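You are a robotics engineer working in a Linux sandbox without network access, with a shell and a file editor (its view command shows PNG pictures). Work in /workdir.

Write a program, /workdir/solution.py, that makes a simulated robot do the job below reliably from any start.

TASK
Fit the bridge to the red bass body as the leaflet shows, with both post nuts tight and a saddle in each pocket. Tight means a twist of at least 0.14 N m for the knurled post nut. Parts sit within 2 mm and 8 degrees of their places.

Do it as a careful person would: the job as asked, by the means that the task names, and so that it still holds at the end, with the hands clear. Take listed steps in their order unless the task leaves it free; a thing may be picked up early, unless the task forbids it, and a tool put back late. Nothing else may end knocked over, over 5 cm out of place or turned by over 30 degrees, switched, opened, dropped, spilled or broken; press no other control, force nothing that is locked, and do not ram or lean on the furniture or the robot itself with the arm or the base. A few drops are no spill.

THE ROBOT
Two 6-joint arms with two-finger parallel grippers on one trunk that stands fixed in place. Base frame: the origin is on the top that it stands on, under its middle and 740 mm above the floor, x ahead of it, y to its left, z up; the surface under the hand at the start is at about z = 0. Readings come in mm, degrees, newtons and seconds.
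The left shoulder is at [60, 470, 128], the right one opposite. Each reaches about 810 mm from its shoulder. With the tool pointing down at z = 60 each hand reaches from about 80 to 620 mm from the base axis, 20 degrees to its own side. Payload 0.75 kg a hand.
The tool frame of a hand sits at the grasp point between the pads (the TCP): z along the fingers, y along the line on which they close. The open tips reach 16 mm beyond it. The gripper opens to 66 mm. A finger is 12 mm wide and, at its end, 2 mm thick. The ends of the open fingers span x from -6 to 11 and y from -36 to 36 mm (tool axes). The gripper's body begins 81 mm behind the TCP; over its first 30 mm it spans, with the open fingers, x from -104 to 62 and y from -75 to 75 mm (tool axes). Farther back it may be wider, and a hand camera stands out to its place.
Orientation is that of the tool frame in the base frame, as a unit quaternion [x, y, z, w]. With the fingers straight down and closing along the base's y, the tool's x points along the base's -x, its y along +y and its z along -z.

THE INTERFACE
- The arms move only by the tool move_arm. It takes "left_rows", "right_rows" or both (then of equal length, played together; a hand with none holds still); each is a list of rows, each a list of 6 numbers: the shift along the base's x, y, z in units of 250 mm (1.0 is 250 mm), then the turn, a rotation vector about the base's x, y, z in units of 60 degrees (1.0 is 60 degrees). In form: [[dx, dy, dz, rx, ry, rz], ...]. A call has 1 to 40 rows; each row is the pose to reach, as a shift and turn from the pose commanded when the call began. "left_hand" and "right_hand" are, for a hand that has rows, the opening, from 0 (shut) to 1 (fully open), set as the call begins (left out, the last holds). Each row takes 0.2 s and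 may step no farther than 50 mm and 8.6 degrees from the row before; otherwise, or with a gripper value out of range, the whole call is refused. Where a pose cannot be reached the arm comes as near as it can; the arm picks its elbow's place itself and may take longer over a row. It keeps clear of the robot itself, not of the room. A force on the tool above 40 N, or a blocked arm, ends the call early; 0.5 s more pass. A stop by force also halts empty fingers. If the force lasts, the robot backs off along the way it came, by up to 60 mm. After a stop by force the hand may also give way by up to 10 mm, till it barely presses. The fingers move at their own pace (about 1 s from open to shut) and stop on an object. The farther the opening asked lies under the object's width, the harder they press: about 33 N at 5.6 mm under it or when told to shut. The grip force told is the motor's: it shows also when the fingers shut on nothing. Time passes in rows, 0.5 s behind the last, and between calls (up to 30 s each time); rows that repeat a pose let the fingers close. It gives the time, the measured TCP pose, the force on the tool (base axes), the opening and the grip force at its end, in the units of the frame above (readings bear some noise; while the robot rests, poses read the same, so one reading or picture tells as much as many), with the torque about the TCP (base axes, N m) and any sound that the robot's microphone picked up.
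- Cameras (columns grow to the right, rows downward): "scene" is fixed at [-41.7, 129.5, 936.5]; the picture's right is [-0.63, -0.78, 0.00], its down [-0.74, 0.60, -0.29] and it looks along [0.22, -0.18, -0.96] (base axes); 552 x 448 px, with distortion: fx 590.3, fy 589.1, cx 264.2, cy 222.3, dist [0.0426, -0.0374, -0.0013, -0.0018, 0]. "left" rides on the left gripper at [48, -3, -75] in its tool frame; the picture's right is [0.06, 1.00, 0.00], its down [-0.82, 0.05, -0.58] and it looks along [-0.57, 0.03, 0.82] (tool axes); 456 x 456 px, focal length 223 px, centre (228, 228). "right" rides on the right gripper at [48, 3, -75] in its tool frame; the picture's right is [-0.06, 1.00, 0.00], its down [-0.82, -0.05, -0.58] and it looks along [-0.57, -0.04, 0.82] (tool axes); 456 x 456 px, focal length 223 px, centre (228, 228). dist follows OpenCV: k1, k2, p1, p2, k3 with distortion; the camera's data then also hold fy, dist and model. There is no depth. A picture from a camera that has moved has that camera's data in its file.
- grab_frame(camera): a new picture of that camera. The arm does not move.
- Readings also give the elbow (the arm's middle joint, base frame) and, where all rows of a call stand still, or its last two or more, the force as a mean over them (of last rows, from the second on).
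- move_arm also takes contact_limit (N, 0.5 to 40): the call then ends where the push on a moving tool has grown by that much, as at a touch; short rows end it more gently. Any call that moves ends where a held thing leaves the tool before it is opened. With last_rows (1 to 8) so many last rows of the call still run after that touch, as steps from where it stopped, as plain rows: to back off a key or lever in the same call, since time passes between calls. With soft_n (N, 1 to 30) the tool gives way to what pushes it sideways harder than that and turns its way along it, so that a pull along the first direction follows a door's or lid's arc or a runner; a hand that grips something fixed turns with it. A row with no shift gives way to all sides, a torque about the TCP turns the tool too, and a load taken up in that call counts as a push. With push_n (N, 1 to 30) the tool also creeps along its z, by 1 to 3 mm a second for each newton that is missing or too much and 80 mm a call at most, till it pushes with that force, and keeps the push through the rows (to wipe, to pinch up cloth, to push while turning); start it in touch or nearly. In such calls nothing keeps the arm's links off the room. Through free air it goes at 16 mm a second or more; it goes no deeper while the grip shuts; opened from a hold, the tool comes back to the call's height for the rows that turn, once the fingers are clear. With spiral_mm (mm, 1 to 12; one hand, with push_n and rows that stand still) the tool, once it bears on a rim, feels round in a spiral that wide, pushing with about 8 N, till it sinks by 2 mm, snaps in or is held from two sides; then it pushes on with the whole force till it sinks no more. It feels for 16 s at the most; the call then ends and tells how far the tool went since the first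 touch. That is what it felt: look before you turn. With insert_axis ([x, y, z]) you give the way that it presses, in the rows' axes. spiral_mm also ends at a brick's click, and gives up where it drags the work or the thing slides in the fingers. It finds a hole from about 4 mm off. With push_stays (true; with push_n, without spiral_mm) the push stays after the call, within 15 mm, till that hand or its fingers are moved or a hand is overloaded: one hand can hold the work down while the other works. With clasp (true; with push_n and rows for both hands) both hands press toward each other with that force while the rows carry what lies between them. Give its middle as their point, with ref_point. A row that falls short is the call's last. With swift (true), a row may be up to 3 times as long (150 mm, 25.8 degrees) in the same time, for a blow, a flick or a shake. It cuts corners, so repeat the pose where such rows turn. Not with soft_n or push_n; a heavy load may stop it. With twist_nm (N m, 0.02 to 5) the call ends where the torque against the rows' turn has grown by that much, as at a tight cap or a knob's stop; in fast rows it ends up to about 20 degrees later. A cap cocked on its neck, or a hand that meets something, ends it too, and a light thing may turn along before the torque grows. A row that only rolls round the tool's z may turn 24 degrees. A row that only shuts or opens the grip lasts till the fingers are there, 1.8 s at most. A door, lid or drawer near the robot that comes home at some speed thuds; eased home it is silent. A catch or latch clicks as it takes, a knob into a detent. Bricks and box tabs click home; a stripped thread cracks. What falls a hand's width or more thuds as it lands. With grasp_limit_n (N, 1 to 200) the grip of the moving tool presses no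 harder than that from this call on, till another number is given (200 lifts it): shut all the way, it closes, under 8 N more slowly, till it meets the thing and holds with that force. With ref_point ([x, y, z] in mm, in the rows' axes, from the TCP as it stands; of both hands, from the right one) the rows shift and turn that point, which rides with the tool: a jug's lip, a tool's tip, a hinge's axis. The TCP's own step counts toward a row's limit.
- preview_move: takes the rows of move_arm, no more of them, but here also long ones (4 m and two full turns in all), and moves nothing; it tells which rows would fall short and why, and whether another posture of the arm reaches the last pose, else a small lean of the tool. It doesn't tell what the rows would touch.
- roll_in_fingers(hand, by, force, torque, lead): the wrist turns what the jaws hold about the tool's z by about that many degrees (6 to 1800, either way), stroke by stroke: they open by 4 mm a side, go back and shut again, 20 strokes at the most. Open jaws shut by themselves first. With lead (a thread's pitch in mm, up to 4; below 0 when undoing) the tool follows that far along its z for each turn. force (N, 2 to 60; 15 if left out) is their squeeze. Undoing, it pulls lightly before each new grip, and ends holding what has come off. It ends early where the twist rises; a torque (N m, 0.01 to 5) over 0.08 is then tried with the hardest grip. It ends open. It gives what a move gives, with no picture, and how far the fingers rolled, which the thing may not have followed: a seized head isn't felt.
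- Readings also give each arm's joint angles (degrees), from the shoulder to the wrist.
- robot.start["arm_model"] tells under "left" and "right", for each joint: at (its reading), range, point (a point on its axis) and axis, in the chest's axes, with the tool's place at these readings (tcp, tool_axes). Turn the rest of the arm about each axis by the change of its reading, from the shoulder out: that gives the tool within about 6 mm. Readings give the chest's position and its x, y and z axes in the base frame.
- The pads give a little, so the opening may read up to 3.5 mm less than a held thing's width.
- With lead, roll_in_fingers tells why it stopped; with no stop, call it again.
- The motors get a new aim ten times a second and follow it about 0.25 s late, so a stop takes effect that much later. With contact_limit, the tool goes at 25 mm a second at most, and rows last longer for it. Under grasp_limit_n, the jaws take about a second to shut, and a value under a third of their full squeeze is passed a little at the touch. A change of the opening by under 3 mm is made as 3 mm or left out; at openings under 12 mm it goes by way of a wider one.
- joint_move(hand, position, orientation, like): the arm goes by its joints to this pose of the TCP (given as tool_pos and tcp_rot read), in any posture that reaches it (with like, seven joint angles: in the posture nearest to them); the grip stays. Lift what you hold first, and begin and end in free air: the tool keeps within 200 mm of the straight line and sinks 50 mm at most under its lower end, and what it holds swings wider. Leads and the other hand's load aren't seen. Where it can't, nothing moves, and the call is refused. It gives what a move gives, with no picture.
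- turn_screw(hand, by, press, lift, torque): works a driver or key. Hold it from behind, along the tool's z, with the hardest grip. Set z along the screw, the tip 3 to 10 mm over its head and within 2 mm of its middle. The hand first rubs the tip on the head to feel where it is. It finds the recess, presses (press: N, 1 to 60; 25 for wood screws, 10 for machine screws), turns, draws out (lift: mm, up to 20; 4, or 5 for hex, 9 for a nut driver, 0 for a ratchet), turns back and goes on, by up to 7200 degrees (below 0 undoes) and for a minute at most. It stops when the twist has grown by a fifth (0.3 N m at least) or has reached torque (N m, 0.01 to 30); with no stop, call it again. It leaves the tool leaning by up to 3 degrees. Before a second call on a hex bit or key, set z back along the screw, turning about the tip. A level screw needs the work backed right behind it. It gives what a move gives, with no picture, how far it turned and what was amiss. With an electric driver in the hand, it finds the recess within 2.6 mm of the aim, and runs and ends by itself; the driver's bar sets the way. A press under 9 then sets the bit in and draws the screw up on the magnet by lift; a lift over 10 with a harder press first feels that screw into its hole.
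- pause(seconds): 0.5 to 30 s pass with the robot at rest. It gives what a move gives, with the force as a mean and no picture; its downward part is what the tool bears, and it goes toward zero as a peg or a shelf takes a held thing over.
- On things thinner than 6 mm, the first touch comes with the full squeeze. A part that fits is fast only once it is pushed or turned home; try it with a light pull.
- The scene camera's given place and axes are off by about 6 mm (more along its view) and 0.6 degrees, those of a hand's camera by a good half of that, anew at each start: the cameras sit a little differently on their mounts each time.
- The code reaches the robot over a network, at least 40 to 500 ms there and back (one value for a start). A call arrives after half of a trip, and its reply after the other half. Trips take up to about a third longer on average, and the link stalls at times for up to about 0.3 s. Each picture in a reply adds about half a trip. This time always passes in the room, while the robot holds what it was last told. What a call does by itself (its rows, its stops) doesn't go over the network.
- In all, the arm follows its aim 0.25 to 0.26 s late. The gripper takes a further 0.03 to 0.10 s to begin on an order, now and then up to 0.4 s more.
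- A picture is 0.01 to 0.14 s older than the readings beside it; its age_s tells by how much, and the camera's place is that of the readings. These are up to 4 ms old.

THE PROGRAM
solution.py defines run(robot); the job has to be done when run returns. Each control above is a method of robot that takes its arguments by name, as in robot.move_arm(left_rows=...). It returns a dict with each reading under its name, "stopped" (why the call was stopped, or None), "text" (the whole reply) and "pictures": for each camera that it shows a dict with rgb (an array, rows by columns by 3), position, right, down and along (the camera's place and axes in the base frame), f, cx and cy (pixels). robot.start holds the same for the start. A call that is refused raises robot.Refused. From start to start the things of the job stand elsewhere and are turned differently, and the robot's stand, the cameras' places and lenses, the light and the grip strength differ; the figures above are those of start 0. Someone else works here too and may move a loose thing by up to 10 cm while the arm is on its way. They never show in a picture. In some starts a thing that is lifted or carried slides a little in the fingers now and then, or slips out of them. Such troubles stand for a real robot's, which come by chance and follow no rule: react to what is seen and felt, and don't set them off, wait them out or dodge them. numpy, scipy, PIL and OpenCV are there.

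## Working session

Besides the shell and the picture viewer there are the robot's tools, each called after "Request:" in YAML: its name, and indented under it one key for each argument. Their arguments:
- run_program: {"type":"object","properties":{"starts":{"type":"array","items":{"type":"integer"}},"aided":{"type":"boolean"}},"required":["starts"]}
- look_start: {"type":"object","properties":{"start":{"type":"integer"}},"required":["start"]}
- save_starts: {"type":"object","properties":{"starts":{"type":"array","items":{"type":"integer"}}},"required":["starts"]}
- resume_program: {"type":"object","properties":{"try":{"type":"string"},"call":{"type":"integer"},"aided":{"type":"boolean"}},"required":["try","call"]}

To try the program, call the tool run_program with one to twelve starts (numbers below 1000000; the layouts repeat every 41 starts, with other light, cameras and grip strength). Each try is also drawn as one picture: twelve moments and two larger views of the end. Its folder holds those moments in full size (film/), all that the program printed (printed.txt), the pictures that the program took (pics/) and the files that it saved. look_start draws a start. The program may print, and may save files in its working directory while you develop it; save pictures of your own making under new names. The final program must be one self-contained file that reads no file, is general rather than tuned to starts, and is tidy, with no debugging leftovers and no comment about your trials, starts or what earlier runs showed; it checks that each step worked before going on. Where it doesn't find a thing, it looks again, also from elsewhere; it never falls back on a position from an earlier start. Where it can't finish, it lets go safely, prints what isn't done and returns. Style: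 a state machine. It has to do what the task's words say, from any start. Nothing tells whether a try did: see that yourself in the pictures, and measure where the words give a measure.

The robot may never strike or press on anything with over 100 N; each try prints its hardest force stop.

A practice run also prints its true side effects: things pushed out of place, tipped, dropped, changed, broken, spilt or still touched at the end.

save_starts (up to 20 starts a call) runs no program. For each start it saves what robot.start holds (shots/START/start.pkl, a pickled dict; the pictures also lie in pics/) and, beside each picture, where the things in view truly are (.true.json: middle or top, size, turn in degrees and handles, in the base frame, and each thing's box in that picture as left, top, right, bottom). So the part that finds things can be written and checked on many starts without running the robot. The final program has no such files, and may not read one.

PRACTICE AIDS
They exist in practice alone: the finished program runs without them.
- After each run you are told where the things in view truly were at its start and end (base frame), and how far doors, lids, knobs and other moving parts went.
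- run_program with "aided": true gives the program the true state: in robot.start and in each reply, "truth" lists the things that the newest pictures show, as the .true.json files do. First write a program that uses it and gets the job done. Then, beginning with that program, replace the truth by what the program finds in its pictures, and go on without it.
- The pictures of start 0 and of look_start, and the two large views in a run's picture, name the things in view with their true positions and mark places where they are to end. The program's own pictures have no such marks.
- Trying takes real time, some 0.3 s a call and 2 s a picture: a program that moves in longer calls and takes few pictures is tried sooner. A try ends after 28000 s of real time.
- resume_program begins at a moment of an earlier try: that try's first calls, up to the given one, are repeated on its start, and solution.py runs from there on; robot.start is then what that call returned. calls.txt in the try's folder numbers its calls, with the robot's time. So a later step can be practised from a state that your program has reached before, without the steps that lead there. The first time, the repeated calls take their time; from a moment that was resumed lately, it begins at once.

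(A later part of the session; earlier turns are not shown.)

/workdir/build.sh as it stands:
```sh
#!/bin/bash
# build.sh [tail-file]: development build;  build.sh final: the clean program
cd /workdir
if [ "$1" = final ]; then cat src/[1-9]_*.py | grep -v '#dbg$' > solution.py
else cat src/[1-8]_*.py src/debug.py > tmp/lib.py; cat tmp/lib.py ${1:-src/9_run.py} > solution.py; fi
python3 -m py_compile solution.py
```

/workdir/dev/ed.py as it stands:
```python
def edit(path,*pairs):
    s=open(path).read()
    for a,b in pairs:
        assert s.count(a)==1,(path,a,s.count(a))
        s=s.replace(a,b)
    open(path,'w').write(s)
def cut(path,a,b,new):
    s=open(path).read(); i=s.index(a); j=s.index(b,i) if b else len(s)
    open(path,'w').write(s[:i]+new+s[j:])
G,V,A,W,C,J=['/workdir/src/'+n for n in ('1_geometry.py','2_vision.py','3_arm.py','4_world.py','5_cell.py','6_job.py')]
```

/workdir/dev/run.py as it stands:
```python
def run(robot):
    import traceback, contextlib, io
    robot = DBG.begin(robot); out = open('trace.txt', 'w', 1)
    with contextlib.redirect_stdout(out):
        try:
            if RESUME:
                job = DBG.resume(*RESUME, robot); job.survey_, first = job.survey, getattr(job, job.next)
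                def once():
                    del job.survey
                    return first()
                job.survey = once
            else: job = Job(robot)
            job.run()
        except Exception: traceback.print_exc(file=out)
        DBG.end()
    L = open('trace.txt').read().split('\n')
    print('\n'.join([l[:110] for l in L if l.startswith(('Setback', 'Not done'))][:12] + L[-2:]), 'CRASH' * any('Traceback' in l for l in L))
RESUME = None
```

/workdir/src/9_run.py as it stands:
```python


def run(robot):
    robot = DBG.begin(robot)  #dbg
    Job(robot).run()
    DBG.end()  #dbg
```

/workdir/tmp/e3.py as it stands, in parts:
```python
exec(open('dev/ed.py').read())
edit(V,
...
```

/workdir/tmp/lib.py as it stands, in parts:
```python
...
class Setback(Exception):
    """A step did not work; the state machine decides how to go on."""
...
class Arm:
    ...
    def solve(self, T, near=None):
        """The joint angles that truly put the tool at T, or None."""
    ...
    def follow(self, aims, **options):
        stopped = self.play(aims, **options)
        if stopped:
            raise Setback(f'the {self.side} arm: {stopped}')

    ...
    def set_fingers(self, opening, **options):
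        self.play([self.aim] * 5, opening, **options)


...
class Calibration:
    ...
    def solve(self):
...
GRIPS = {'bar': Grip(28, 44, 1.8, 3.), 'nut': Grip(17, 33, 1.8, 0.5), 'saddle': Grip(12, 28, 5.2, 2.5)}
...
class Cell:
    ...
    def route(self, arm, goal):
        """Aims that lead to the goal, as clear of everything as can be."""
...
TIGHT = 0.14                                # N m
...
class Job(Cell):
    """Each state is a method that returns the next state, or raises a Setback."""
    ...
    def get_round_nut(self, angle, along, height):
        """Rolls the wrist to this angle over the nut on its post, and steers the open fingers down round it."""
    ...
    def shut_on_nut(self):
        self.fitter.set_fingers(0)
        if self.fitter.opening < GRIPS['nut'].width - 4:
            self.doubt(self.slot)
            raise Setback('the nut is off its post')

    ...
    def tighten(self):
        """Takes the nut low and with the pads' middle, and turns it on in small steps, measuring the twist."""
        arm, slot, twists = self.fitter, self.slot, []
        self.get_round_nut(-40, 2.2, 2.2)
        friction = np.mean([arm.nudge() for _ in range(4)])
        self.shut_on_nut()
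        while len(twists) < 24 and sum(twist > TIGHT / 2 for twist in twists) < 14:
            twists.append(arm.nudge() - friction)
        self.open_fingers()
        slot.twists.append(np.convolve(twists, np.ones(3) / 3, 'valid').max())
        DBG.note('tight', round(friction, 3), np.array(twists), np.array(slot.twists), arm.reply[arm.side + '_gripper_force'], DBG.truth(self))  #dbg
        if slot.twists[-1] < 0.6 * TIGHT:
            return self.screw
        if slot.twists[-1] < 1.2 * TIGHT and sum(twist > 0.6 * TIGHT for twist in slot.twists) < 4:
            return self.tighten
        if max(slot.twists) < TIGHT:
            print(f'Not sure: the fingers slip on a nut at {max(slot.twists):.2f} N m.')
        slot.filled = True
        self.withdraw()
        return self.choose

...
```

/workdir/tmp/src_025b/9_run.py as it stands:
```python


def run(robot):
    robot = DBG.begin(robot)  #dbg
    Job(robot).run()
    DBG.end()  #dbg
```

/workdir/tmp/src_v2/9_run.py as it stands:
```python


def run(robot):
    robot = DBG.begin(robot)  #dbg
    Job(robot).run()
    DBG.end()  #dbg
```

```bash
cd /workdir && for s in 34 21; do grep -E "^X|pressed|pulled|off seat|Setback|Trace|Error" runs/034_start$s/trace.txt | cut -c1-1300; done
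```

```text
#52 pressed [ 0.  0. 13.] [ 0.54 -0.39 14.92] [-1.7 -0.7 -0.6]
#55 pressed [ 0.  0. -1.] [-0.71 -0.15  0.9 ] [-1.9 -1.1 -2.8]
#93 pressed [0. 0. 4.] [-0.85  0.97  4.81] [-2.7 -0.7 -3.5]
#94 pressed [ 0.6  -0.68  4.  ] [-0.25  1.02  4.58] [6.1 4.8 1.1]
#96 off seat [-0.91  1.12  4.06] ('TRUE', [430.0, -241.0, 67.0], 67.0, 0)
#98 pulled [-3.04  0.35  0.26 -0.37  0.59  0.35] 16.6
X yaw 48.0
X free -98.1/-0.05/32.6/48 -95.1/-0.02/32.6/nan -92.2/-0.01/32.6/nan -89.0/-0.00/32.6/nan -86.0/-0.00/32.6/nan -83.1/-0.04/32.6/nan -80.3/-0.02/32.6/nan -77.3/0.00/32.6/nan -74.2/-0.02/32.6/nan -70.9/-0.03/32.6/nan
X grip 25.9 48.0
X on -68.7/0.09/16.6/48 -65.7/0.06/16.6/nan -62.6/0.07/16.6/48 -59.9/0.12/16.6/nan -57.5/0.25/16.6/47 -54.8/0.23/16.6/nan -51.4/0.18/16.6/47 -48.5/0.26/17.0/nan -45.4/0.22/17.0/46 -42.3/0.19/17.0/nan -39.1/0.16/17.0/46 -36.0/0.11/16.6/nan -32.6/0.08/16.6/46 -30.2/0.15/16.6/nan -27.5/0.18/16.6/46 -25.0/0.24/16.6/nan
X back -25.5/-0.13/16.6/46 -28.0/-0.16/16.6/nan -31.1/-0.20/16.6/46 -33.7/-0.18/16.6/nan -36.9/-0.14/16.6/49 -40.2/-0.14/16.6/nan -43.3/-0.15/16.6/56 -46.2/-0.11/16.6/nan -49.3/-0.07/16.6/62 -52.5/-0.08/16.6/nan -55.6/-0.02/16.6/68 -59.1/-0.03/16.6/nan -61.7/-0.06/16.6/74 -64.9/-0.05/16.6/nan -67.5/-0.05/16.6/80 -70.5/-0.05/16.6/nan -73.6/-0.05/16.6/87 -76.4/-0.05/16.6/nan -79.6/-0.08/16.6/93 -82.7/-0.07/16.6/nan -85.7/-0.03/16.6/99 -88.8/-0.03/16.6/nan -91.4/-0.04/16.6/105 -94.5/-0.03/16.6/nan -97.7/-0.05/16.6/111 -100.8/-0.07/16.6/nan -103.5/-0.05/16.6/117 -106.6/-0.06/16.6/nan -109.6/-0.04/16.6/123 -112.6/-0.06/16.6/nan
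X on -110.8/0.00/16.6/125 -109.1/-0.00/16.6/nan -106.9/0.02/16.6/121 -104.9/0.02/16.6/nan -103.2/-0.01/16.6/117 -101.4/0.07/16.6/nan -99.3/-0.05/16.6/114 -97.0/0.00/16.6/nan -94.7/-0.01/16.6/109 -93.5/0.05/16.6/nan -91.2/0.02/16.6/106 -89.0/0.02/16.6/nan -86.8/0.00/16.6/102 -84.9/0.01/16.6/nan -83.2/0.10/16.6/98 -80.9/-0.02/16.6/nan -78.7/0.03/16.6/94 -77.6/0.05/16.6/nan -75.0/0.00/16.6/90 -73.1/0.04/16.6/nan -71.0/-0.01/16.6/86 -68.6/-0.00/16.6/nan -67.0/0.02/16.6/82 -65.0/0.08/16.6/nan -62.6/-0.02/16.6/78 -60.8/0.02/16.6/nan -58.6/-0.02/16.6/74 -56.9/-0.01/16.6/nan -54.7/-0.02/16.6/70 -53.0/-0.00/16.6/nan -50.4/-0.04/16.6/66 -49.3/0.05/16.6/nan -47.2/0.07/16.6/63 -45.2/0.07/16.6/nan -43.6/0.13/16.6/60 -41.1/0.10/16.6/nan -39.6/0.19/16.6/56 -37.8/0.19/16.6/nan -35.4/0.15/16.6/54 -34.0/0.21/16.6/nan -31.8/0.21/16.6/51 -30.2/0.19/16.6/nan -27.9/0.25/16.6/48 -26.2/0.24/16.6/nan -24.5/0.26/16.6/47 -22.2/0.27/16.6/nan -19.9/0.19/16.6/46 -18.3/0.28/16.6/nan -16.3/0.31/16.6/46 -14.4/0.26/16.6/nan
X sweep 4 stopped in row 34 (right hand): the held thing left the tool; the commanded pose is now the measured one 46.0 -0.00953927135679011
X sweep 10 stopped in row 7 (right hand): the held thing left the tool; the commanded pose is now the measured one 46.0 -0.017266096536701032
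X sweep 20 stopped in row 8 (right hand): the held thing left the tool; the commanded pose is now the measured one 47.0 0.04923451224957132
X free -5.8/-0.02/33.0/47 -8.7/0.00/33.0/nan -11.8/0.03/33.0/nan -14.5/-0.03/33.0/nan -17.5/0.01/33.0/nan -20.4/0.04/33.0/nan -23.6/0.00/33.0/nan -26.8/-0.02/33.0/nan
X back -29.0/-0.10/16.6/47 -31.7/-0.13/16.6/nan -34.4/-0.19/16.6/47 -37.5/-0.19/16.6/nan -40.8/-0.14/16.6/48 -43.9/-0.15/17.0/nan -47.2/-0.12/17.0/49 -50.0/-0.10/17.0/nan -52.9/-0.11/16.6/49 -56.3/-0.05/16.6/nan -59.2/-0.07/16.6/49 -62.0/-0.11/16.6/nan -64.0/-0.21/16.6/49 -67.0/-0.21/16.6/nan -70.2/-0.20/16.6/54 -73.7/-0.12/16.6/nan -77.2/-0.08/16.6/60 -80.1/-0.08/16.6/nan -83.3/-0.06/16.6/67 -86.3/-0.01/16.6/nan -89.3/-0.01/16.6/73 -92.3/-0.01/16.6/nan -95.4/-0.02/16.6/79 -98.2/-0.03/16.6/nan
X on -95.9/0.02/16.6/80 -92.8/0.04/16.6/nan -90.0/0.06/16.6/nan -86.8/0.04/16.6/71 -83.9/0.05/16.6/nan -81.0/0.09/16.6/nan -77.9/0.05/16.6/62 -75.0/0.07/16.6/nan -72.4/0.14/16.6/nan -69.4/0.15/16.6/57 -66.6/0.14/16.6/nan -63.7/0.13/16.6/nan -60.7/0.20/16.6/51 -58.1/0.18/16.6/nan -55.3/0.20/16.6/nan -52.0/0.15/17.0/49 -48.6/0.12/17.0/nan -45.5/0.11/17.0/nan -42.4/0.09/17.0/49 -39.5/0.06/16.6/nan -36.3/0.03/16.6/nan -33.5/0.08/16.6/49 -30.6/0.11/16.6/nan -27.8/0.16/16.6/nan -25.0/0.18/16.6/48 -22.6/0.23/16.6/nan -18.6/0.11/17.0/nan -16.2/0.15/17.0/48 -12.7/0.07/17.0/nan -9.4/0.08/16.6/nan
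X roll 0.17 ['fingers rolled: 12.0', 'strokes: 2', 'stopped: the twist at the wrist rose to the torque asked for'] 48.0
X roll 0.3 ['fingers rolled: 200.0', 'strokes: 3'] 47.0
#49 pressed [ 0.  0. 13.] [ 0.26  0.19 14.01] [ 1.5 -0.1 -1.9]
#52 pressed [ 0.  0. -1.] [-0.13 -0.52  0.3 ] [-1.2 -0.1 -1.2]
#75 pressed [0. 0. 4.] [2.13 0.83 5.11] [7.8 5.7 3.2]
#76 pressed [-1.49 -0.58  4.  ] [-0.17  0.37  5.92] [-1.7 -2.  -1.3]
#77 pressed [-1.37 -0.84  2.5 ] [-1.48 -0.51  3.91] [-2.1 -1.5 -0.6]
#79 off seat [-0.68  0.39  3.59] ('TRUE', [433.0, -240.0, 68.0], 66.0, 0)
#81 pulled [-1.3   0.21  0.2   0.02  0.26 -0.25] 16.6
X yaw 44.0
X free -99.5/0.01/33.4/44 -96.7/0.02/33.4/nan -93.5/0.00/33.4/nan -90.7/0.03/33.4/nan -87.5/-0.01/33.4/nan -84.9/0.02/33.4/nan -81.8/0.02/33.4/nan -78.7/0.01/33.4/nan -75.6/-0.01/33.4/nan -72.8/0.00/33.4/nan
X grip 28.2 44.0
X on -70.5/0.12/16.8/44 -67.1/0.10/16.8/nan -64.1/0.10/16.8/44 -61.3/0.07/16.6/nan -58.2/0.11/16.6/44 -55.4/0.13/16.6/nan -52.8/0.17/16.6/43 -49.9/0.18/16.6/nan -46.9/0.26/16.8/43 -43.7/0.16/16.8/nan -40.5/0.12/16.8/43 -37.4/0.12/16.8/nan -34.1/0.04/16.8/43 -31.1/0.02/16.6/nan -28.3/0.08/16.6/43 -25.4/0.16/16.6/nan
X back -26.2/-0.15/16.6/43 -29.1/-0.17/16.6/nan -32.2/-0.15/16.8/45 -35.5/-0.16/16.6/nan -38.5/-0.15/16.6/51 -41.6/-0.09/16.6/nan -44.8/-0.08/16.6/57 -48.1/-0.08/16.6/nan -51.0/-0.07/16.6/63 -53.8/-0.02/16.6/nan -57.1/-0.01/16.6/70 -60.0/-0.01/16.6/nan -63.0/-0.05/16.8/76 -66.1/-0.05/16.8/nan -69.3/-0.01/16.8/82 -71.9/-0.03/16.8/nan -75.4/0.01/16.8/89 -78.2/-0.00/16.8/nan -81.0/-0.03/16.8/94 -84.1/0.00/16.8/nan -87.2/-0.04/16.6/101 -89.9/-0.05/16.6/nan -93.3/-0.03/16.6/107 -95.8/-0.04/16.6/nan -98.8/-0.04/16.6/113 -101.9/-0.03/16.6/nan -105.1/-0.04/16.6/119 -108.2/-0.03/16.6/nan -111.2/-0.03/16.6/125 -114.0/0.06/16.6/nan
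X on -112.7/-0.01/16.6/127 -110.5/0.01/16.6/nan -108.6/0.03/16.6/123 -106.6/0.03/16.6/nan -104.7/-0.01/16.6/120 -102.5/0.04/16.6/nan -100.9/0.01/16.6/116 -98.8/0.01/16.6/nan -96.7/0.00/16.6/112 -94.8/0.00/16.6/nan -93.1/0.03/16.6/108 -90.7/0.01/16.6/nan -88.7/0.02/16.6/104 -86.9/0.00/16.6/nan -84.6/0.05/16.6/100 -82.8/0.00/16.6/nan -80.5/-0.01/16.6/96 -78.9/0.05/16.6/nan -76.6/0.07/16.6/92 -74.8/0.00/16.6/nan -72.7/0.01/16.6/88 -70.8/-0.00/16.6/nan -68.6/0.01/16.6/84 -66.7/0.02/16.6/nan -64.6/0.00/16.6/80 -62.8/0.03/16.6/nan -60.8/0.00/16.6/76 -58.5/0.01/16.6/nan -56.5/0.00/16.6/72 -54.3/0.00/16.6/nan -52.7/0.01/16.6/68 -50.8/-0.02/16.6/nan -48.6/0.04/16.6/64 -46.7/0.02/16.6/nan -44.7/0.04/16.6/60 -42.7/0.06/16.6/nan -40.9/0.08/16.6/57 -39.1/0.05/16.6/nan -37.1/0.12/16.6/54 -35.1/0.12/16.6/nan -33.2/0.11/16.6/51 -31.4/0.14/16.6/nan -29.3/0.15/16.6/48 -27.8/0.20/16.6/nan -25.7/0.19/16.6/47 -23.7/0.14/16.6/nan -21.7/0.17/16.6/45 -19.7/0.19/16.8/nan -17.8/0.17/16.8/44 -16.1/0.24/16.8/nan
X sweep 4 stopped in row 14 (right hand): the held thing left the tool; the commanded pose is now the measured one 42.0 -0.028259952893723104
X sweep 10 stopped in row 10 (right hand): the held thing left the tool; the commanded pose is now the measured one 41.0 0.00022444069831948528
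X sweep 20 stopped in row 4 (right hand): the held thing left the tool; the commanded pose is now the measured one 41.0 0.009476813378928806
Setback: the fingers do not get round the nut
X yaw 40.0
X free -100.2/0.02/32.7/40 -97.0/0.04/32.7/nan -94.0/0.05/32.7/nan -90.8/0.02/32.7/nan -87.8/0.02/32.7/nan -84.9/0.04/32.7/nan -82.0/0.01/32.7/nan -78.9/0.02/32.7/nan -76.2/0.00/32.7/nan -72.9/0.02/32.7/nan
X grip 27.6 40.0
X on -71.1/0.16/16.8/40 -68.0/0.16/16.8/nan -64.9/0.12/16.8/40 -61.4/0.13/16.8/nan -58.5/0.09/16.8/40 -55.6/0.09/16.8/nan -52.7/0.12/16.6/40 -50.2/0.16/16.6/nan -47.2/0.19/16.6/40 -44.3/0.24/16.6/nan -41.6/0.25/16.8/39 -37.8/0.14/16.8/nan -34.9/0.14/16.8/39 -31.7/0.09/16.8/nan -28.4/0.08/16.8/39 -25.5/0.06/16.6/nan
X back -26.2/-0.17/16.6/39 -29.3/-0.19/16.8/nan -32.5/-0.19/16.8/39 -36.1/-0.13/16.8/nan -38.9/-0.12/16.8/40 -42.2/-0.10/16.8/nan -45.3/-0.06/16.8/40 -48.3/-0.09/16.6/nan -51.1/-0.12/16.6/40 -53.7/-0.21/16.6/nan -56.6/-0.20/16.6/40 -59.5/-0.19/16.6/nan -62.3/-0.21/16.6/41 -65.2/-0.25/16.8/nan -69.3/-0.03/16.6/41 -72.3/-0.09/16.3/nan -75.4/-0.06/16.1/41 -77.8/-0.14/16.1/nan -80.5/-0.22/16.1/42 -83.9/-0.14/16.1/nan -87.6/-0.03/15.6/42 -90.9/0.05/15.2/nan -93.8/0.01/15.0/42 -96.0/-0.08/14.7/nan -99.2/-0.01/14.3/42 -103.3/0.06/12.2/nan -105.8/-0.01/0.0/42 -108.4/-0.03/0.0/nan -111.6/0.00/0.0/42 -114.7/0.02/0.0/nan
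X on -113.1/0.01/0.0/42 -111.1/0.01/0.0/nan -109.0/0.00/0.0/42 -107.0/0.03/0.0/nan -104.9/0.03/0.0/42 -102.7/0.02/0.0/nan -100.9/0.01/0.0/42 -98.8/0.01/0.0/nan -96.9/0.04/0.0/42 -95.1/-0.02/0.0/nan -93.0/0.03/0.0/42 -91.0/0.02/0.0/nan -89.0/0.06/0.0/42 -87.0/0.04/0.0/nan -85.0/0.00/0.0/42 -83.1/0.02/0.0/nan -81.0/0.00/0.0/42 -79.3/0.02/0.0/nan -77.1/0.00/0.0/42 -74.8/0.04/0.0/nan -72.9/-0.00/0.0/42 -71.1/0.03/0.0/nan -69.1/0.05/0.0/42 -67.0/0.03/0.0/nan -65.0/-0.02/0.0/42 -63.1/-0.01/0.0/nan -61.3/0.00/0.0/42 -59.3/0.02/0.0/nan -57.2/0.00/0.0/42 -55.4/0.03/0.0/nan -53.0/0.06/0.0/42 -51.2/0.03/0.0/nan -49.0/0.00/0.0/42 -46.9/-0.03/0.0/nan -45.3/0.06/0.0/42 -43.4/0.02/0.0/nan -41.3/-0.01/0.0/42 -39.5/0.06/0.0/nan -37.6/0.02/0.0/42 -35.4/0.07/0.0/nan -33.6/0.01/0.0/42 -31.3/0.02/0.0/nan -29.5/0.05/0.0/42 -27.4/0.02/0.0/nan -25.5/0.05/0.0/42 -23.3/0.01/0.0/nan -21.6/0.05/0.0/42 -19.5/0.02/0.0/nan -17.2/0.03/0.0/42 -15.2/0.04/0.0/nan
X sweep 4 stopped in row 37 (right hand): the held thing left the tool; the commanded pose is now the measured one 43.0 0.02097754856125677
X sweep 10 stopped in row 4 (right hand): the held thing left the tool; the commanded pose is now the measured one 44.0 -0.04113173024417283
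X sweep 20 stopped in row 6 (right hand): the held thing left the tool; the commanded pose is now the measured one 42.0 -0.019657745572507372
X free -3.6/0.01/32.9/41 -6.8/0.02/32.9/nan -10.0/-0.01/32.9/nan -12.9/0.01/32.9/nan -15.9/-0.01/32.9/nan -19.2/0.02/32.9/nan -22.0/0.03/32.9/nan -24.9/-0.00/32.9/nan
X back -28.0/-0.01/16.1/41 -31.2/0.05/15.6/nan -33.8/-0.10/15.4/41 -36.8/-0.12/15.2/nan -39.5/-0.13/15.0/41 -42.9/-0.00/14.5/nan -46.4/0.05/12.0/41 -49.2/0.08/11.3/nan -51.1/-0.11/11.3/41 -55.1/0.07/9.7/nan -57.5/0.01/0.0/42 -60.3/-0.03/0.0/nan -63.3/0.03/0.0/42 -66.2/-0.02/0.0/nan -69.3/0.01/0.0/42 -72.2/0.03/0.0/nan -75.1/-0.02/0.0/42 -78.2/0.02/0.0/nan -81.1/-0.03/0.0/42 -84.1/-0.00/0.0/nan -87.5/-0.01/0.0/42 -90.2/-0.02/0.0/nan -93.5/0.01/0.0/42 -96.2/-0.03/0.0/nan
X on -93.4/0.00/0.0/42 -90.4/-0.00/0.0/nan -87.5/0.03/0.0/nan -84.5/0.03/0.0/42 -81.4/0.01/0.0/nan -78.4/0.02/0.0/nan -75.5/0.01/0.0/42 -72.4/-0.01/0.0/nan -69.6/0.04/0.0/nan -66.8/0.03/0.0/42 -63.9/0.02/0.0/nan -60.7/0.01/0.0/nan -57.6/0.01/0.0/42 -54.4/0.04/0.0/nan -51.6/0.00/0.0/nan -48.6/-0.01/0.0/42 -45.8/-0.01/0.0/nan -42.7/0.02/0.0/nan -39.4/0.00/0.0/42 -36.7/-0.02/0.0/nan -33.7/0.03/0.0/nan -30.7/-0.03/0.0/42 -27.5/0.04/0.0/nan -24.5/-0.00/0.0/nan -21.6/0.01/0.0/42 -18.8/0.01/0.0/nan -15.8/0.04/0.0/nan -12.8/0.04/0.0/42 -9.5/0.02/0.0/nan -7.0/0.04/0.0/nan
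X roll 0.17 ['fingers rolled: 28.0', 'strokes: 2', 'stopped: the twist at the wrist rose to the torque asked for'] 41.0
X roll 0.3 ['fingers rolled: 110.0', 'strokes: 2', 'stopped: the grip shut on nothing'] 41.0
```

```bash
cd /workdir && cat > tmp/e4.py <<'E'
exec(open('dev/ed.py').read())
edit(J,("for _ in range(4)])\n        self.shut_on_nut()","for _ in range(7)])\n        self.shut_on_nut()"),("self.get_round_nut(-40, 2.2, 2.2)","self.get_round_nut(-50, 2.2, 2.2)"),("1.2 * TIGHT","1.3 * TIGHT"))
E
python3 tmp/e4.py
python3 - <<'E'
s=open('/workdir/dev/run.py').read()
pre='''class Faulty(Job):
    drops = 0
    def travel(job, arm, T, rows=12, opening=None):
        if not hasattr(job, 'rng'): job.rng = np.random.default_rng(int(abs(job.robot.start['left_tool_pos'][0]) * 10) + SEED)
        if job.held is not None and job.next in ('fit_bar', 'start_nut', 'fit_saddle') and job.drops < MOST and job.rng.random() < CHANCE[job.part.kind] and arm.solve(T) is not None:
            job.drops += 1
            aims = job.route(arm, arm.solve(T)); k = int(np.ceil(len(aims) * job.rng.random() ** 0.5))
            arm.follow(aims[:k]); arm.set_fingers(GRIPS[job.part.kind].opening + 6)
            t = [t for t in job.robot.grab_frame(camera='scene').get('truth', []) if job.part.kind in t['name'] and 'alnico' not in t['name']]
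            print('DROP', job.part.kind, 'from', (arm.tool @ job.held)[:3, 3], [(x['centre'], x['tilt']) for x in t])
            raise Setback('injected drop of the ' + job.part.kind)
        Job.travel(job, arm, T, rows, opening)
SEED, MOST, CHANCE = 0, 7, {'bar': 0.6, 'nut': 0.5, 'saddle': 0.4}
'''
open('/workdir/dev/fault.py','w').write(pre+s.replace('Job(robot)','Faulty(robot)').replace('[:12]','[:3]').replace('l[:110]','l[:60]'))
E
./build.sh dev/fault.py
```

```text
(no output)
```

Request:
run_program:
  starts: [0,2,4,13]
  aided: true

```text
start 0: the program ran to its end; ended at 2272 s after 715 calls; force stops 1, the hardest at 40 N; side effects: none; picture: runs/035_start0/film.png
truly, at the start (base frame, mm): bridge bar middle [339.0, 71.0, 5.0], turned -96.0 degrees; brass saddle middle [142.0, 81.0, 8.0], turned -114.0 degrees; brass saddle middle [181.0, 101.0, 8.0], turned 51.0 degrees; brass saddle middle [113.0, 44.0, 8.0], turned -169.0 degrees; brass saddle middle [344.0, 23.0, 8.0], turned -37.0 degrees; knurled post nut middle [368.0, 154.0, 5.0], turned -127.0 degrees; knurled post nut middle [253.0, 157.0, 5.0], turned 169.0 degrees; red bass body middle [283.0, -224.0, 32.0], turned -90.0 degrees; wound coil middle [328.0, 260.0, 6.0], turned -93.0 degrees; pole piece middle [201.0, 209.0, 19.0], turned 90.0 degrees; wound coil middle [268.0, 260.0, 6.0], turned -88.0 degrees; bridge leaflet middle [542.0, -80.0, 133.0], turned -90.0 degrees; pole piece middle [201.0, 243.0, 19.0], turned 90.0 degrees; pole piece middle [165.0, 209.0, 19.0], turned 90.0 degrees; pole piece middle [201.0, 277.0, 19.0], turned 90.0 degrees; pole piece middle [165.0, 243.0, 19.0], turned 90.0 degrees
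truly, at the end (base frame, mm): bridge bar middle [280.0, -90.0, 52.0], turned -89.0 degrees; brass saddle middle [289.0, -91.0, 60.0], turned -89.0 degrees; brass saddle middle [270.0, -90.0, 60.0], turned 91.0 degrees; brass saddle middle [308.0, -93.0, 60.0], turned -89.0 degrees; brass saddle middle [251.0, -88.0, 60.0], turned -89.0 degrees; knurled post nut middle [230.0, -92.0, 62.0], turned -22.0 degrees; knurled post nut middle [330.0, -90.0, 62.0], turned 65.0 degrees; pickup leaflet middle [542.0, 450.0, 133.0], turned -90.0 degrees; pole piece middle [201.0, 311.0, 19.0], turned 90.0 degrees; wound coil middle [328.0, 260.0, 6.0], turned -93.0 degrees; wound coil middle [268.0, 260.0, 6.0], turned -88.0 degrees; pole piece middle [201.0, 277.0, 19.0], turned 90.0 degrees; pole piece middle [165.0, 311.0, 19.0], turned 90.0 degrees; pole piece middle [201.0, 243.0, 19.0], turned 90.0 degrees; pole piece middle [165.0, 277.0, 19.0], turned 90.0 degrees; red bass body middle [281.0, -225.0, 32.0], turned -89.0 degrees
Setback: injected drop of the nut
Setback: the nut is upside down
Setback: injected drop of the nut
calls 715 real s 1738 cpu 68

start 2: the program ran to its end; ended at 2503 s after 802 calls; force stops 0; side effects: none; picture: runs/035_start2/film.png
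truly, at the start (base frame, mm): bridge bar middle [285.0, 52.0, 5.0], turned -103.0 degrees; brass saddle middle [83.0, -50.0, 8.0], turned -129.0 degrees; brass saddle middle [316.0, -32.0, 8.0], turned -172.0 degrees; brass saddle middle [125.0, 69.0, 8.0], turned -162.0 degrees; brass saddle middle [235.0, -13.0, 8.0], turned 38.0 degrees; knurled post nut middle [272.0, 119.0, 5.0], turned -172.0 degrees; knurled post nut middle [393.0, -25.0, 5.0], turned -43.0 degrees; red bass body middle [283.0, -274.0, 32.0], turned -90.0 degrees; bridge leaflet middle [542.0, -130.0, 133.0], turned -90.0 degrees; wound coil middle [328.0, 210.0, 6.0], turned -93.0 degrees; pole piece middle [201.0, 159.0, 19.0], turned 90.0 degrees; wound coil middle [268.0, 210.0, 6.0], turned -88.0 degrees; pole piece middle [201.0, 193.0, 19.0], turned 90.0 degrees; pole piece middle [165.0, 159.0, 19.0], turned 90.0 degrees; pole piece middle [201.0, 227.0, 19.0], turned 90.0 degrees; pole piece middle [165.0, 193.0, 19.0], turned 90.0 degrees
truly, at the end (base frame, mm): bridge bar middle [279.0, -142.0, 52.0], turned -89.0 degrees; brass saddle middle [220.0, -18.0, 8.0], turned -90.0 degrees; brass saddle middle [269.0, -141.0, 60.0], turned 91.0 degrees; brass saddle middle [307.0, -144.0, 60.0], turned -89.0 degrees; brass saddle middle [288.0, -143.0, 60.0], turned 91.0 degrees; knurled post nut middle [228.0, -143.0, 62.0], turned 44.0 degrees; knurled post nut middle [328.0, -141.0, 62.0], turned -79.0 degrees; pickup leaflet middle [542.0, 400.0, 133.0], turned -90.0 degrees; red bass body middle [280.0, -276.0, 32.0], turned -89.0 degrees; pole piece middle [201.0, 261.0, 19.0], turned 90.0 degrees; pole piece middle [165.0, 261.0, 19.0], turned 90.0 degrees; wound coil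 middle [328.0, 210.0, 6.0], turned -93.0 degrees; pole piece middle [201.0, 227.0, 19.0], turned 90.0 degrees; wound coil middle [268.0, 210.0, 6.0], turned -88.0 degrees; pole piece middle [165.0, 227.0, 19.0], turned 90.0 degrees; pole piece middle [201.0, 193.0, 19.0], turned 90.0 degrees
Setback: injected drop of the bar
Setback: injected drop of the nut
Setback: injected drop of the saddle
calls 802 real s 2223 cpu 85

start 4: the program ran to its end; ended at 2481 s after 747 calls; force stops 0; side effects: none; picture: runs/035_start4/film.png
truly, at the start (base frame, mm): bridge bar middle [360.0, 64.0, 5.0], turned -91.0 degrees; brass saddle middle [386.0, 16.0, 8.0], turned 92.0 degrees; brass saddle middle [303.0, 107.0, 8.0], turned 45.0 degrees; brass saddle middle [121.0, 156.0, 8.0], turned 85.0 degrees; brass saddle middle [373.0, 160.0, 8.0], turned -76.0 degrees; knurled post nut middle [252.0, 131.0, 5.0], turned -58.0 degrees; knurled post nut middle [359.0, 114.0, 5.0], turned 101.0 degrees; wound coil middle [328.0, 260.0, 6.0], turned -93.0 degrees; wound coil middle [268.0, 260.0, 6.0], turned -88.0 degrees; bridge leaflet middle [545.0, -59.0, 133.0], turned -90.0 degrees; pole piece middle [201.0, 243.0, 19.0], turned 90.0 degrees; pole piece middle [201.0, 277.0, 19.0], turned 90.0 degrees; pole piece middle [201.0, 209.0, 19.0], turned 90.0 degrees; red bass body middle [283.0, -224.0, 32.0], turned -90.0 degrees; pole piece middle [201.0, 311.0, 19.0], turned 90.0 degrees; pole piece middle [165.0, 243.0, 19.0], turned 90.0 degrees
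truly, at the end (base frame, mm): bridge bar middle [280.0, -92.0, 52.0], turned -90.0 degrees; brass saddle middle [251.0, -89.0, 60.0], turned 90.0 degrees; brass saddle middle [309.0, -94.0, 60.0], turned 90.0 degrees; brass saddle middle [289.0, -93.0, 60.0], turned 90.0 degrees; brass saddle middle [270.0, -91.0, 60.0], turned -90.0 degrees; knurled post nut middle [330.0, -91.0, 62.0], turned 81.0 degrees; knurled post nut middle [230.0, -92.0, 62.0], turned -153.0 degrees; pickup leaflet middle [542.0, 450.0, 133.0], turned -90.0 degrees; pole piece middle [201.0, 311.0, 19.0], turned 90.0 degrees; wound coil middle [328.0, 260.0, 6.0], turned -93.0 degrees; pole piece middle [201.0, 277.0, 19.0], turned 90.0 degrees; wound coil middle [268.0, 260.0, 6.0], turned -88.0 degrees; pole piece middle [165.0, 311.0, 19.0], turned 90.0 degrees; pole piece middle [201.0, 243.0, 19.0], turned 90.0 degrees; pole piece middle [165.0, 277.0, 19.0], turned 90.0 degrees; red bass body middle [281.0, -226.0, 32.0], turned -89.0 degrees
Setback: injected drop of the nut
Setback: injected drop of the nut
Setback: injected drop of the nut
calls 747 real s 1819 cpu 78

start 13: the program ran to its end; ended at 3537 s after 984 calls; force stops 0; side effects: none; picture: runs/035_start13/film.png
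truly, at the start (base frame, mm): bridge bar middle [350.0, -99.0, 5.0], turned -86.0 degrees; brass saddle middle [372.0, -16.0, 8.0], turned 8.0 degrees; brass saddle middle [452.0, -44.0, 8.0], turned -140.0 degrees; brass saddle middle [148.0, -96.0, 8.0], turned -97.0 degrees; brass saddle middle [43.0, -241.0, 8.0], turned 166.0 degrees; knurled post nut middle [553.0, 11.0, 5.0], turned -24.0 degrees; knurled post nut middle [428.0, 42.0, 5.0], turned -166.0 degrees; alnico bar middle [308.0, 485.0, 18.0], turned -90.0 degrees; pickup leaflet middle [592.0, 300.0, 133.0], turned -90.0 degrees; red bass body middle [333.0, -374.0, 32.0], turned -90.0 degrees; pole piece middle [251.0, 161.0, 19.0], turned 90.0 degrees; bridge leaflet middle [600.0, -270.0, 133.0], turned -90.0 degrees; pole piece middle [215.0, 161.0, 19.0], turned 90.0 degrees; wound coil middle [378.0, 110.0, 6.0], turned -93.0 degrees; pole piece middle [251.0, 127.0, 19.0], turned 90.0 degrees; wound coil middle [318.0, 110.0, 6.0], turned -88.0 degrees
truly, at the end (base frame, mm): bridge bar middle [321.0, -244.0, 52.0], turned -88.0 degrees; brass saddle middle [331.0, -244.0, 60.0], turned 92.0 degrees; brass saddle middle [312.0, -245.0, 61.0], turned -88.0 degrees; brass saddle middle [350.0, -246.0, 60.0], turned -88.0 degrees; brass saddle middle [292.0, -242.0, 62.0], turned -15.0 degrees; knurled post nut middle [271.0, -246.0, 62.0], turned -165.0 degrees; knurled post nut middle [371.0, -242.0, 62.0], turned -87.0 degrees; red bass body middle [326.0, -378.0, 32.0], turned -88.0 degrees; pickup leaflet middle [592.0, 300.0, 133.0], turned -90.0 degrees; bridge leaflet middle [600.0, -270.0, 133.0], turned -90.0 degrees; pole piece middle [251.0, 161.0, 19.0], turned 90.0 degrees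; pole piece middle [215.0, 161.0, 19.0], turned 90.0 degrees; pole piece middle [251.0, 127.0, 19.0], turned 90.0 degrees; pole piece middle [215.0, 127.0, 19.0], turned 90.0 degrees; wound coil middle [318.0, 110.0, 6.0], turned -88.0 degrees; wound coil middle [378.0, 110.0, 6.0], turned -93.0 degrees
Setback: injected drop of the bar
Setback: the nut is not as it was
Setback: injected drop of the nut
calls 984 real s 2672 cpu 125
```

```bash
cd /workdir && cat > dev/sum.sh <<'E'
#!/bin/bash
# sum.sh RUN...: states and events in short
for r in "$@"; do echo "=== $r"; python3 - $r <<'P'
import sys,re
out=[];prev=None;cnt=0
for l in open('/workdir/runs/%s/trace.txt'%sys.argv[1]):
    m=re.match(r'#(\d+) == (\w+) ?(\d*)',l)
    if m:
        if m.group(2) in('choose','recover') or m.group(2)==prev=='screw': continue
        prev=m.group(2); out.append('%s%s@%s'%(m.group(2),m.group(3),m.group(1)) if prev not in('grasp','inspect') else prev[0])
    elif l.startswith(('Setback','Not ','DROP','Traceback','calls')) or 'Error' in l:
        if 'injected' not in l: out.append('\n ['+l.strip().replace('Setback: ','').replace('.0','')[:150]+']')
print(' '.join(out))
P
done
E
chmod +x dev/sum.sh; dev/sum.sh 035_start{0,2,4,13}
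```

```text
=== 035_start0
survey@0 approach0@38 g set_down0@48 approach0@54 g fit_bar0@65 i approach1@78 g set_down1@89 approach1@95 g start_nut1@106 
 [DROP nut from [281.51  -46  56.64] [([368, 154, 5], 0), ([282, 21, 5], 180)]] retrace1@112 examine1@114 approach1@121 g start_nut1@130 
 [the nut is upside down] set_down1@158 examine1@164 approach1@171 g set_down1@181 examine1@187 approach1@194 g set_down1@203 examine1@209 approach1@217 g start_nut1@227 screw1@243 tighten1@285 approach2@313 g set_down2@323 approach2@329 g start_nut2@339 
 [DROP nut from [242.93 -45.75  71.36] [([246, -46, 45], 0), ([333, -90, 62], 0)]] retrace2@345 examine2@349 approach2@356 g start_nut2@366 
 [DROP nut from [235.31 -71.78  77.78] [([239, -49, 45], 180)]] retrace2@372 examine2@376 approach2@383 g start_nut2@393 
 [DROP nut from [231.21 -82.8   78.72] [([234, -62, 49], 90), ([333, -90, 62], 0)]] retrace2@399 examine2@403 approach2@410 g set_down2@420 examine2@427 approach2@434 g start_nut2@444 
 [DROP nut from [238.42 -275  68.64] [([242, -27, 45], 0)]] retrace2@450 examine2@454 approach2@461 g start_nut2@470 
 [DROP nut from [231.62 -76.97  79.72] [([236, -77, 62], 0), ([333, -90, 62], 0)]] retrace2@476 examine2@480 approach2@487 g start_nut2@497 
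 [the right arm: stopped in row 17 (right hand): the force on the tool passed its limit at 40 N (the readings are from after the stop); the commanded po] set_down2@506 approach2@513 g start_nut2@523 screw2@538 tighten2@584 approach3@612 g fit_saddle3@623 i approach4@635 g fit_saddle4@648 i approach5@660 g fit_saddle5@675 i approach6@687 g fit_saddle6@700 i review@710 finish6@714 
 [calls 715 real s 1738 cpu 68]
=== 035_start2
survey@0 approach0@38 g fit_bar0@51 
 [DROP bar from [ 289.56 -110.16   78.  ] [([291, -108, 45], 0)]] retrace0@57 examine0@61 approach0@68 g fit_bar0@78 i approach1@92 g start_nut1@103 
 [DROP nut from [362.61 -90.62  66.69] [([272, 119, 5], 0), ([363, -88, 45], 0)]] retrace1@109 examine1@113 approach1@120 g start_nut1@129 screw1@141 tighten1@183 approach2@212 g set_down2@224 approach2@230 g start_nut2@241 screw2@254 tighten2@299 approach3@327 g fit_saddle3@339 i approach4@349 g fit_saddle4@361 i approach5@373 g fit_saddle5@385 
 [DROP saddle from [ 267.13 -140.99   85.42] [([83, -50, 8], 0), ([269, -144, 62], 48), ([307, -144, 60], 0), ([288, -142, 60], 0)]] retrace5@391 examine5@395 approach5@402 
 [the saddle is not as it was] approach5@410 g set_down5@423 approach5@429 g fit_saddle5@439 
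 [DROP saddle from [ 2695 -140.33   70.33] [([264, -96, 46], 90), ([269, -143, 62], 39), ([307, -144, 60], 0), ([288, -142, 60], 0)]] retrace5@445 examine5@449 approach5@456 g set_down5@467 examine5@473 approach5@480 g fit_saddle5@489 
 [the saddle does not show clearly in the fingers] set_down5@493 examine5@499 approach5@506 g fit_saddle5@517 
 [the saddle does not go into its pocket] set_down5@550 approach5@556 g fit_saddle5@566 
 [DROP saddle from [245.55 -67.91  51.51] [([246, -66, 48], 0), ([269, -141, 60], 0)]] retrace5@572 examine5@576 approach5@583 g fit_saddle5@592 
 [the saddle does not show clearly in the fingers] set_down5@596 examine5@602 approach5@609 g fit_saddle5@620 
 [DROP saddle from [ 268.14 -140.27   72.65] [([253, -87, 48], 0), ([269, -141, 60], 0), ([288, -143, 60], 0)]] retrace5@626 examine5@630 approach5@637 g fit_saddle5@648 
 [the saddle does not show clearly in the fingers] set_down5@652 examine5@658 approach5@665 g fit_saddle5@674 
 [DROP saddle from [255.31 -91.62  58.34] [([255, -91, 48], 0), ([269, -141, 60], 0)]] retrace5@680 examine5@684 approach5@691 g fit_saddle5@700 
 [the saddle does not go into its pocket] set_down5@732 approach5@738 g fit_saddle5@748 
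 [the saddle does not go into its pocket] set_down5@780 approach5@786 g finish5@795 
 [Not done: the saddle at -10 mm along the bridge.] 
 [Not done: the saddle at -28 mm along the bridge.] 
 [calls 802 real s 2223 cpu 85]
=== 035_start4
survey@0 approach0@38 g set_down0@48 approach0@54 g fit_bar0@66 i approach1@79 g set_down1@89 approach1@95 g start_nut1@106 
 [DROP nut from [328.55 -67.42  71.89] [([324, -49, 45], 180), ([359, 114, 5], 0)]] retrace1@112 examine1@116 approach1@123 g start_nut1@132 
 [DROP nut from [333.15 -73.28  74.34] [([331, -78, 62], 180), ([359, 114, 5], 0)]] retrace1@138 examine1@142 approach1@149 g start_nut1@159 
 [DROP nut from [334.87 -80.67  80.65] [([338, -60, 45], 0), ([359, 114, 5], 0)]] retrace1@165 examine1@169 approach1@176 g start_nut1@185 screw1@199 tighten1@245 approach2@274 g set_down2@285 approach2@291 g start_nut2@301 
 [DROP nut from [235.62 -249  641] [([235, -29, 45], 0)]] retrace2@307 examine2@311 approach2@318 g start_nut2@328 
 [DROP nut from [2341 -84.75  77.85] [([332, -90, 62], 0), ([236, -84, 66], 35)]] retrace2@334 examine2@338 approach2@345 g start_nut2@354 
 [the nut has slid in the fingers] set_down2@358 approach2@365 g start_nut2@375 
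 [DROP nut from [218.39 -50.21 130.68] [([220, -56, 45], 0)]] retrace2@380 examine2@384 approach2@391 g start_nut2@401 screw2@414 tighten2@461 approach3@494 g set_down3@506 approach3@512 g fit_saddle3@524 
 [DROP saddle from [292.5  -43.52  59.99] [([287, -66, 46], 90), ([121, 156, 8], 0), ([373, 160, 8], 0)]] retrace3@530 examine3@534 approach3@541 
 [the saddle is not as it was] examine3@545 approach3@552 g set_down3@561 examine3@567 approach3@574 g set_down3@584 examine3@590 approach3@597 g fit_saddle3@607 i approach4@621 g set_down4@631 approach4@637 g fit_saddle4@648 i approach5@660 g set_down5@672 approach5@679 g fit_saddle5@689 i approach6@700 g set_down6@710 approach6@716 g fit_saddle6@730 i review@742 finish6@746 
 [calls 747 real s 1819 cpu 78]
=== 035_start13
survey@0 approach0@30 g fit_bar0@40 
 [DROP bar from [ 332.97 -238.77   88.93] [([333, -240, 52], 0)]] retrace0@46 examine0@50 approach1@57 
 [the nut is not as it was] retrace1@62 approach1@64 g set_down1@75 approach1@81 g start_nut1@93 
 [DROP nut from [ 384.24 -238.13   79.82] [([553, 11, 5], 0), ([390, -235, 66], 34)]] retrace1@99 examine1@103 approach1@110 g set_down1@124 approach1@132 g start_nut1@141 screw1@153 tighten1@196 approach2@225 g set_down2@236 approach2@244 g start_nut2@255 screw2@268 tighten2@313 approach3@341 g fit_saddle3@350 
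 [DROP saddle from [ 313.73 -202.37   62.49] [([372, -16, 8], 0), ([452, -44, 8], 0), ([311, -183, 46], 90), ([43, -241, 8], 0)]] retrace3@356 examine3@360 approach3@367 g set_down3@376 examine3@383 approach3@390 g fit_saddle3@400 i approach4@410 g fit_saddle4@424 i approach5@434 g fit_saddle5@447 
 [DROP saddle from [ 417.25 -110.71   69.31] [([330, -244, 60], 0), ([417, -112, 8], 0), ([350, -246, 60], 0), ([43, -241, 8], 0)]] retrace5@453 examine5@455 approach5@462 g fit_saddle5@474 i approach6@484 g set_down6@497 approach6@503 g fit_saddle6@513 
 [DROP saddle from [ 289.67 -243.26   87.53] [([330, -244, 60], 0), ([311, -243, 60], 0), ([350, -246, 60], 0), ([288, -245, 65], 0)]] retrace6@518 examine6@522 approach6@529 g fit_saddle6@541 
 [DROP saddle from [ 290.3  -244.6    84.55] [([330, -244, 60], 0), ([311, -243, 60], 0), ([350, -246, 60], 0), ([292, -242, 62], 35)]] retrace6@547 search6@559 examine6@611 approach6@618 g 
 [the fingers do not get round the saddle] examine6@635 approach6@642 g 
 [the fingers do not get round the saddle] examine6@660 approach6@668 g 
 [the fingers do not get round the saddle] examine6@686 approach6@692 g 
 [the fingers do not get round the saddle] examine6@711 approach6@719 g 
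 [the fingers do not get round the saddle] examine6@736 approach6@743 g 
 [the fingers do not get round the saddle] examine6@760 approach6@767 g 
 [the fingers do not get round the saddle] examine6@787 retrace6@794 search6@806 examine6@860 approach6@867 g 
 [the fingers do not get round the saddle] examine6@884 approach6@891 
 [the saddle does not stay put] examine6@909 approach6@916 g 
 [the fingers do not get round the saddle] examine6@934 approach6@941 g 
 [the fingers do not get round the saddle] examine6@961 approach6@968 g 
 [the fingers do not get round the saddle] finish6@983 
 [Not done: the saddle at -28 mm along the bridge.] 
 [calls 984 real s 2672 cpu 125]
```

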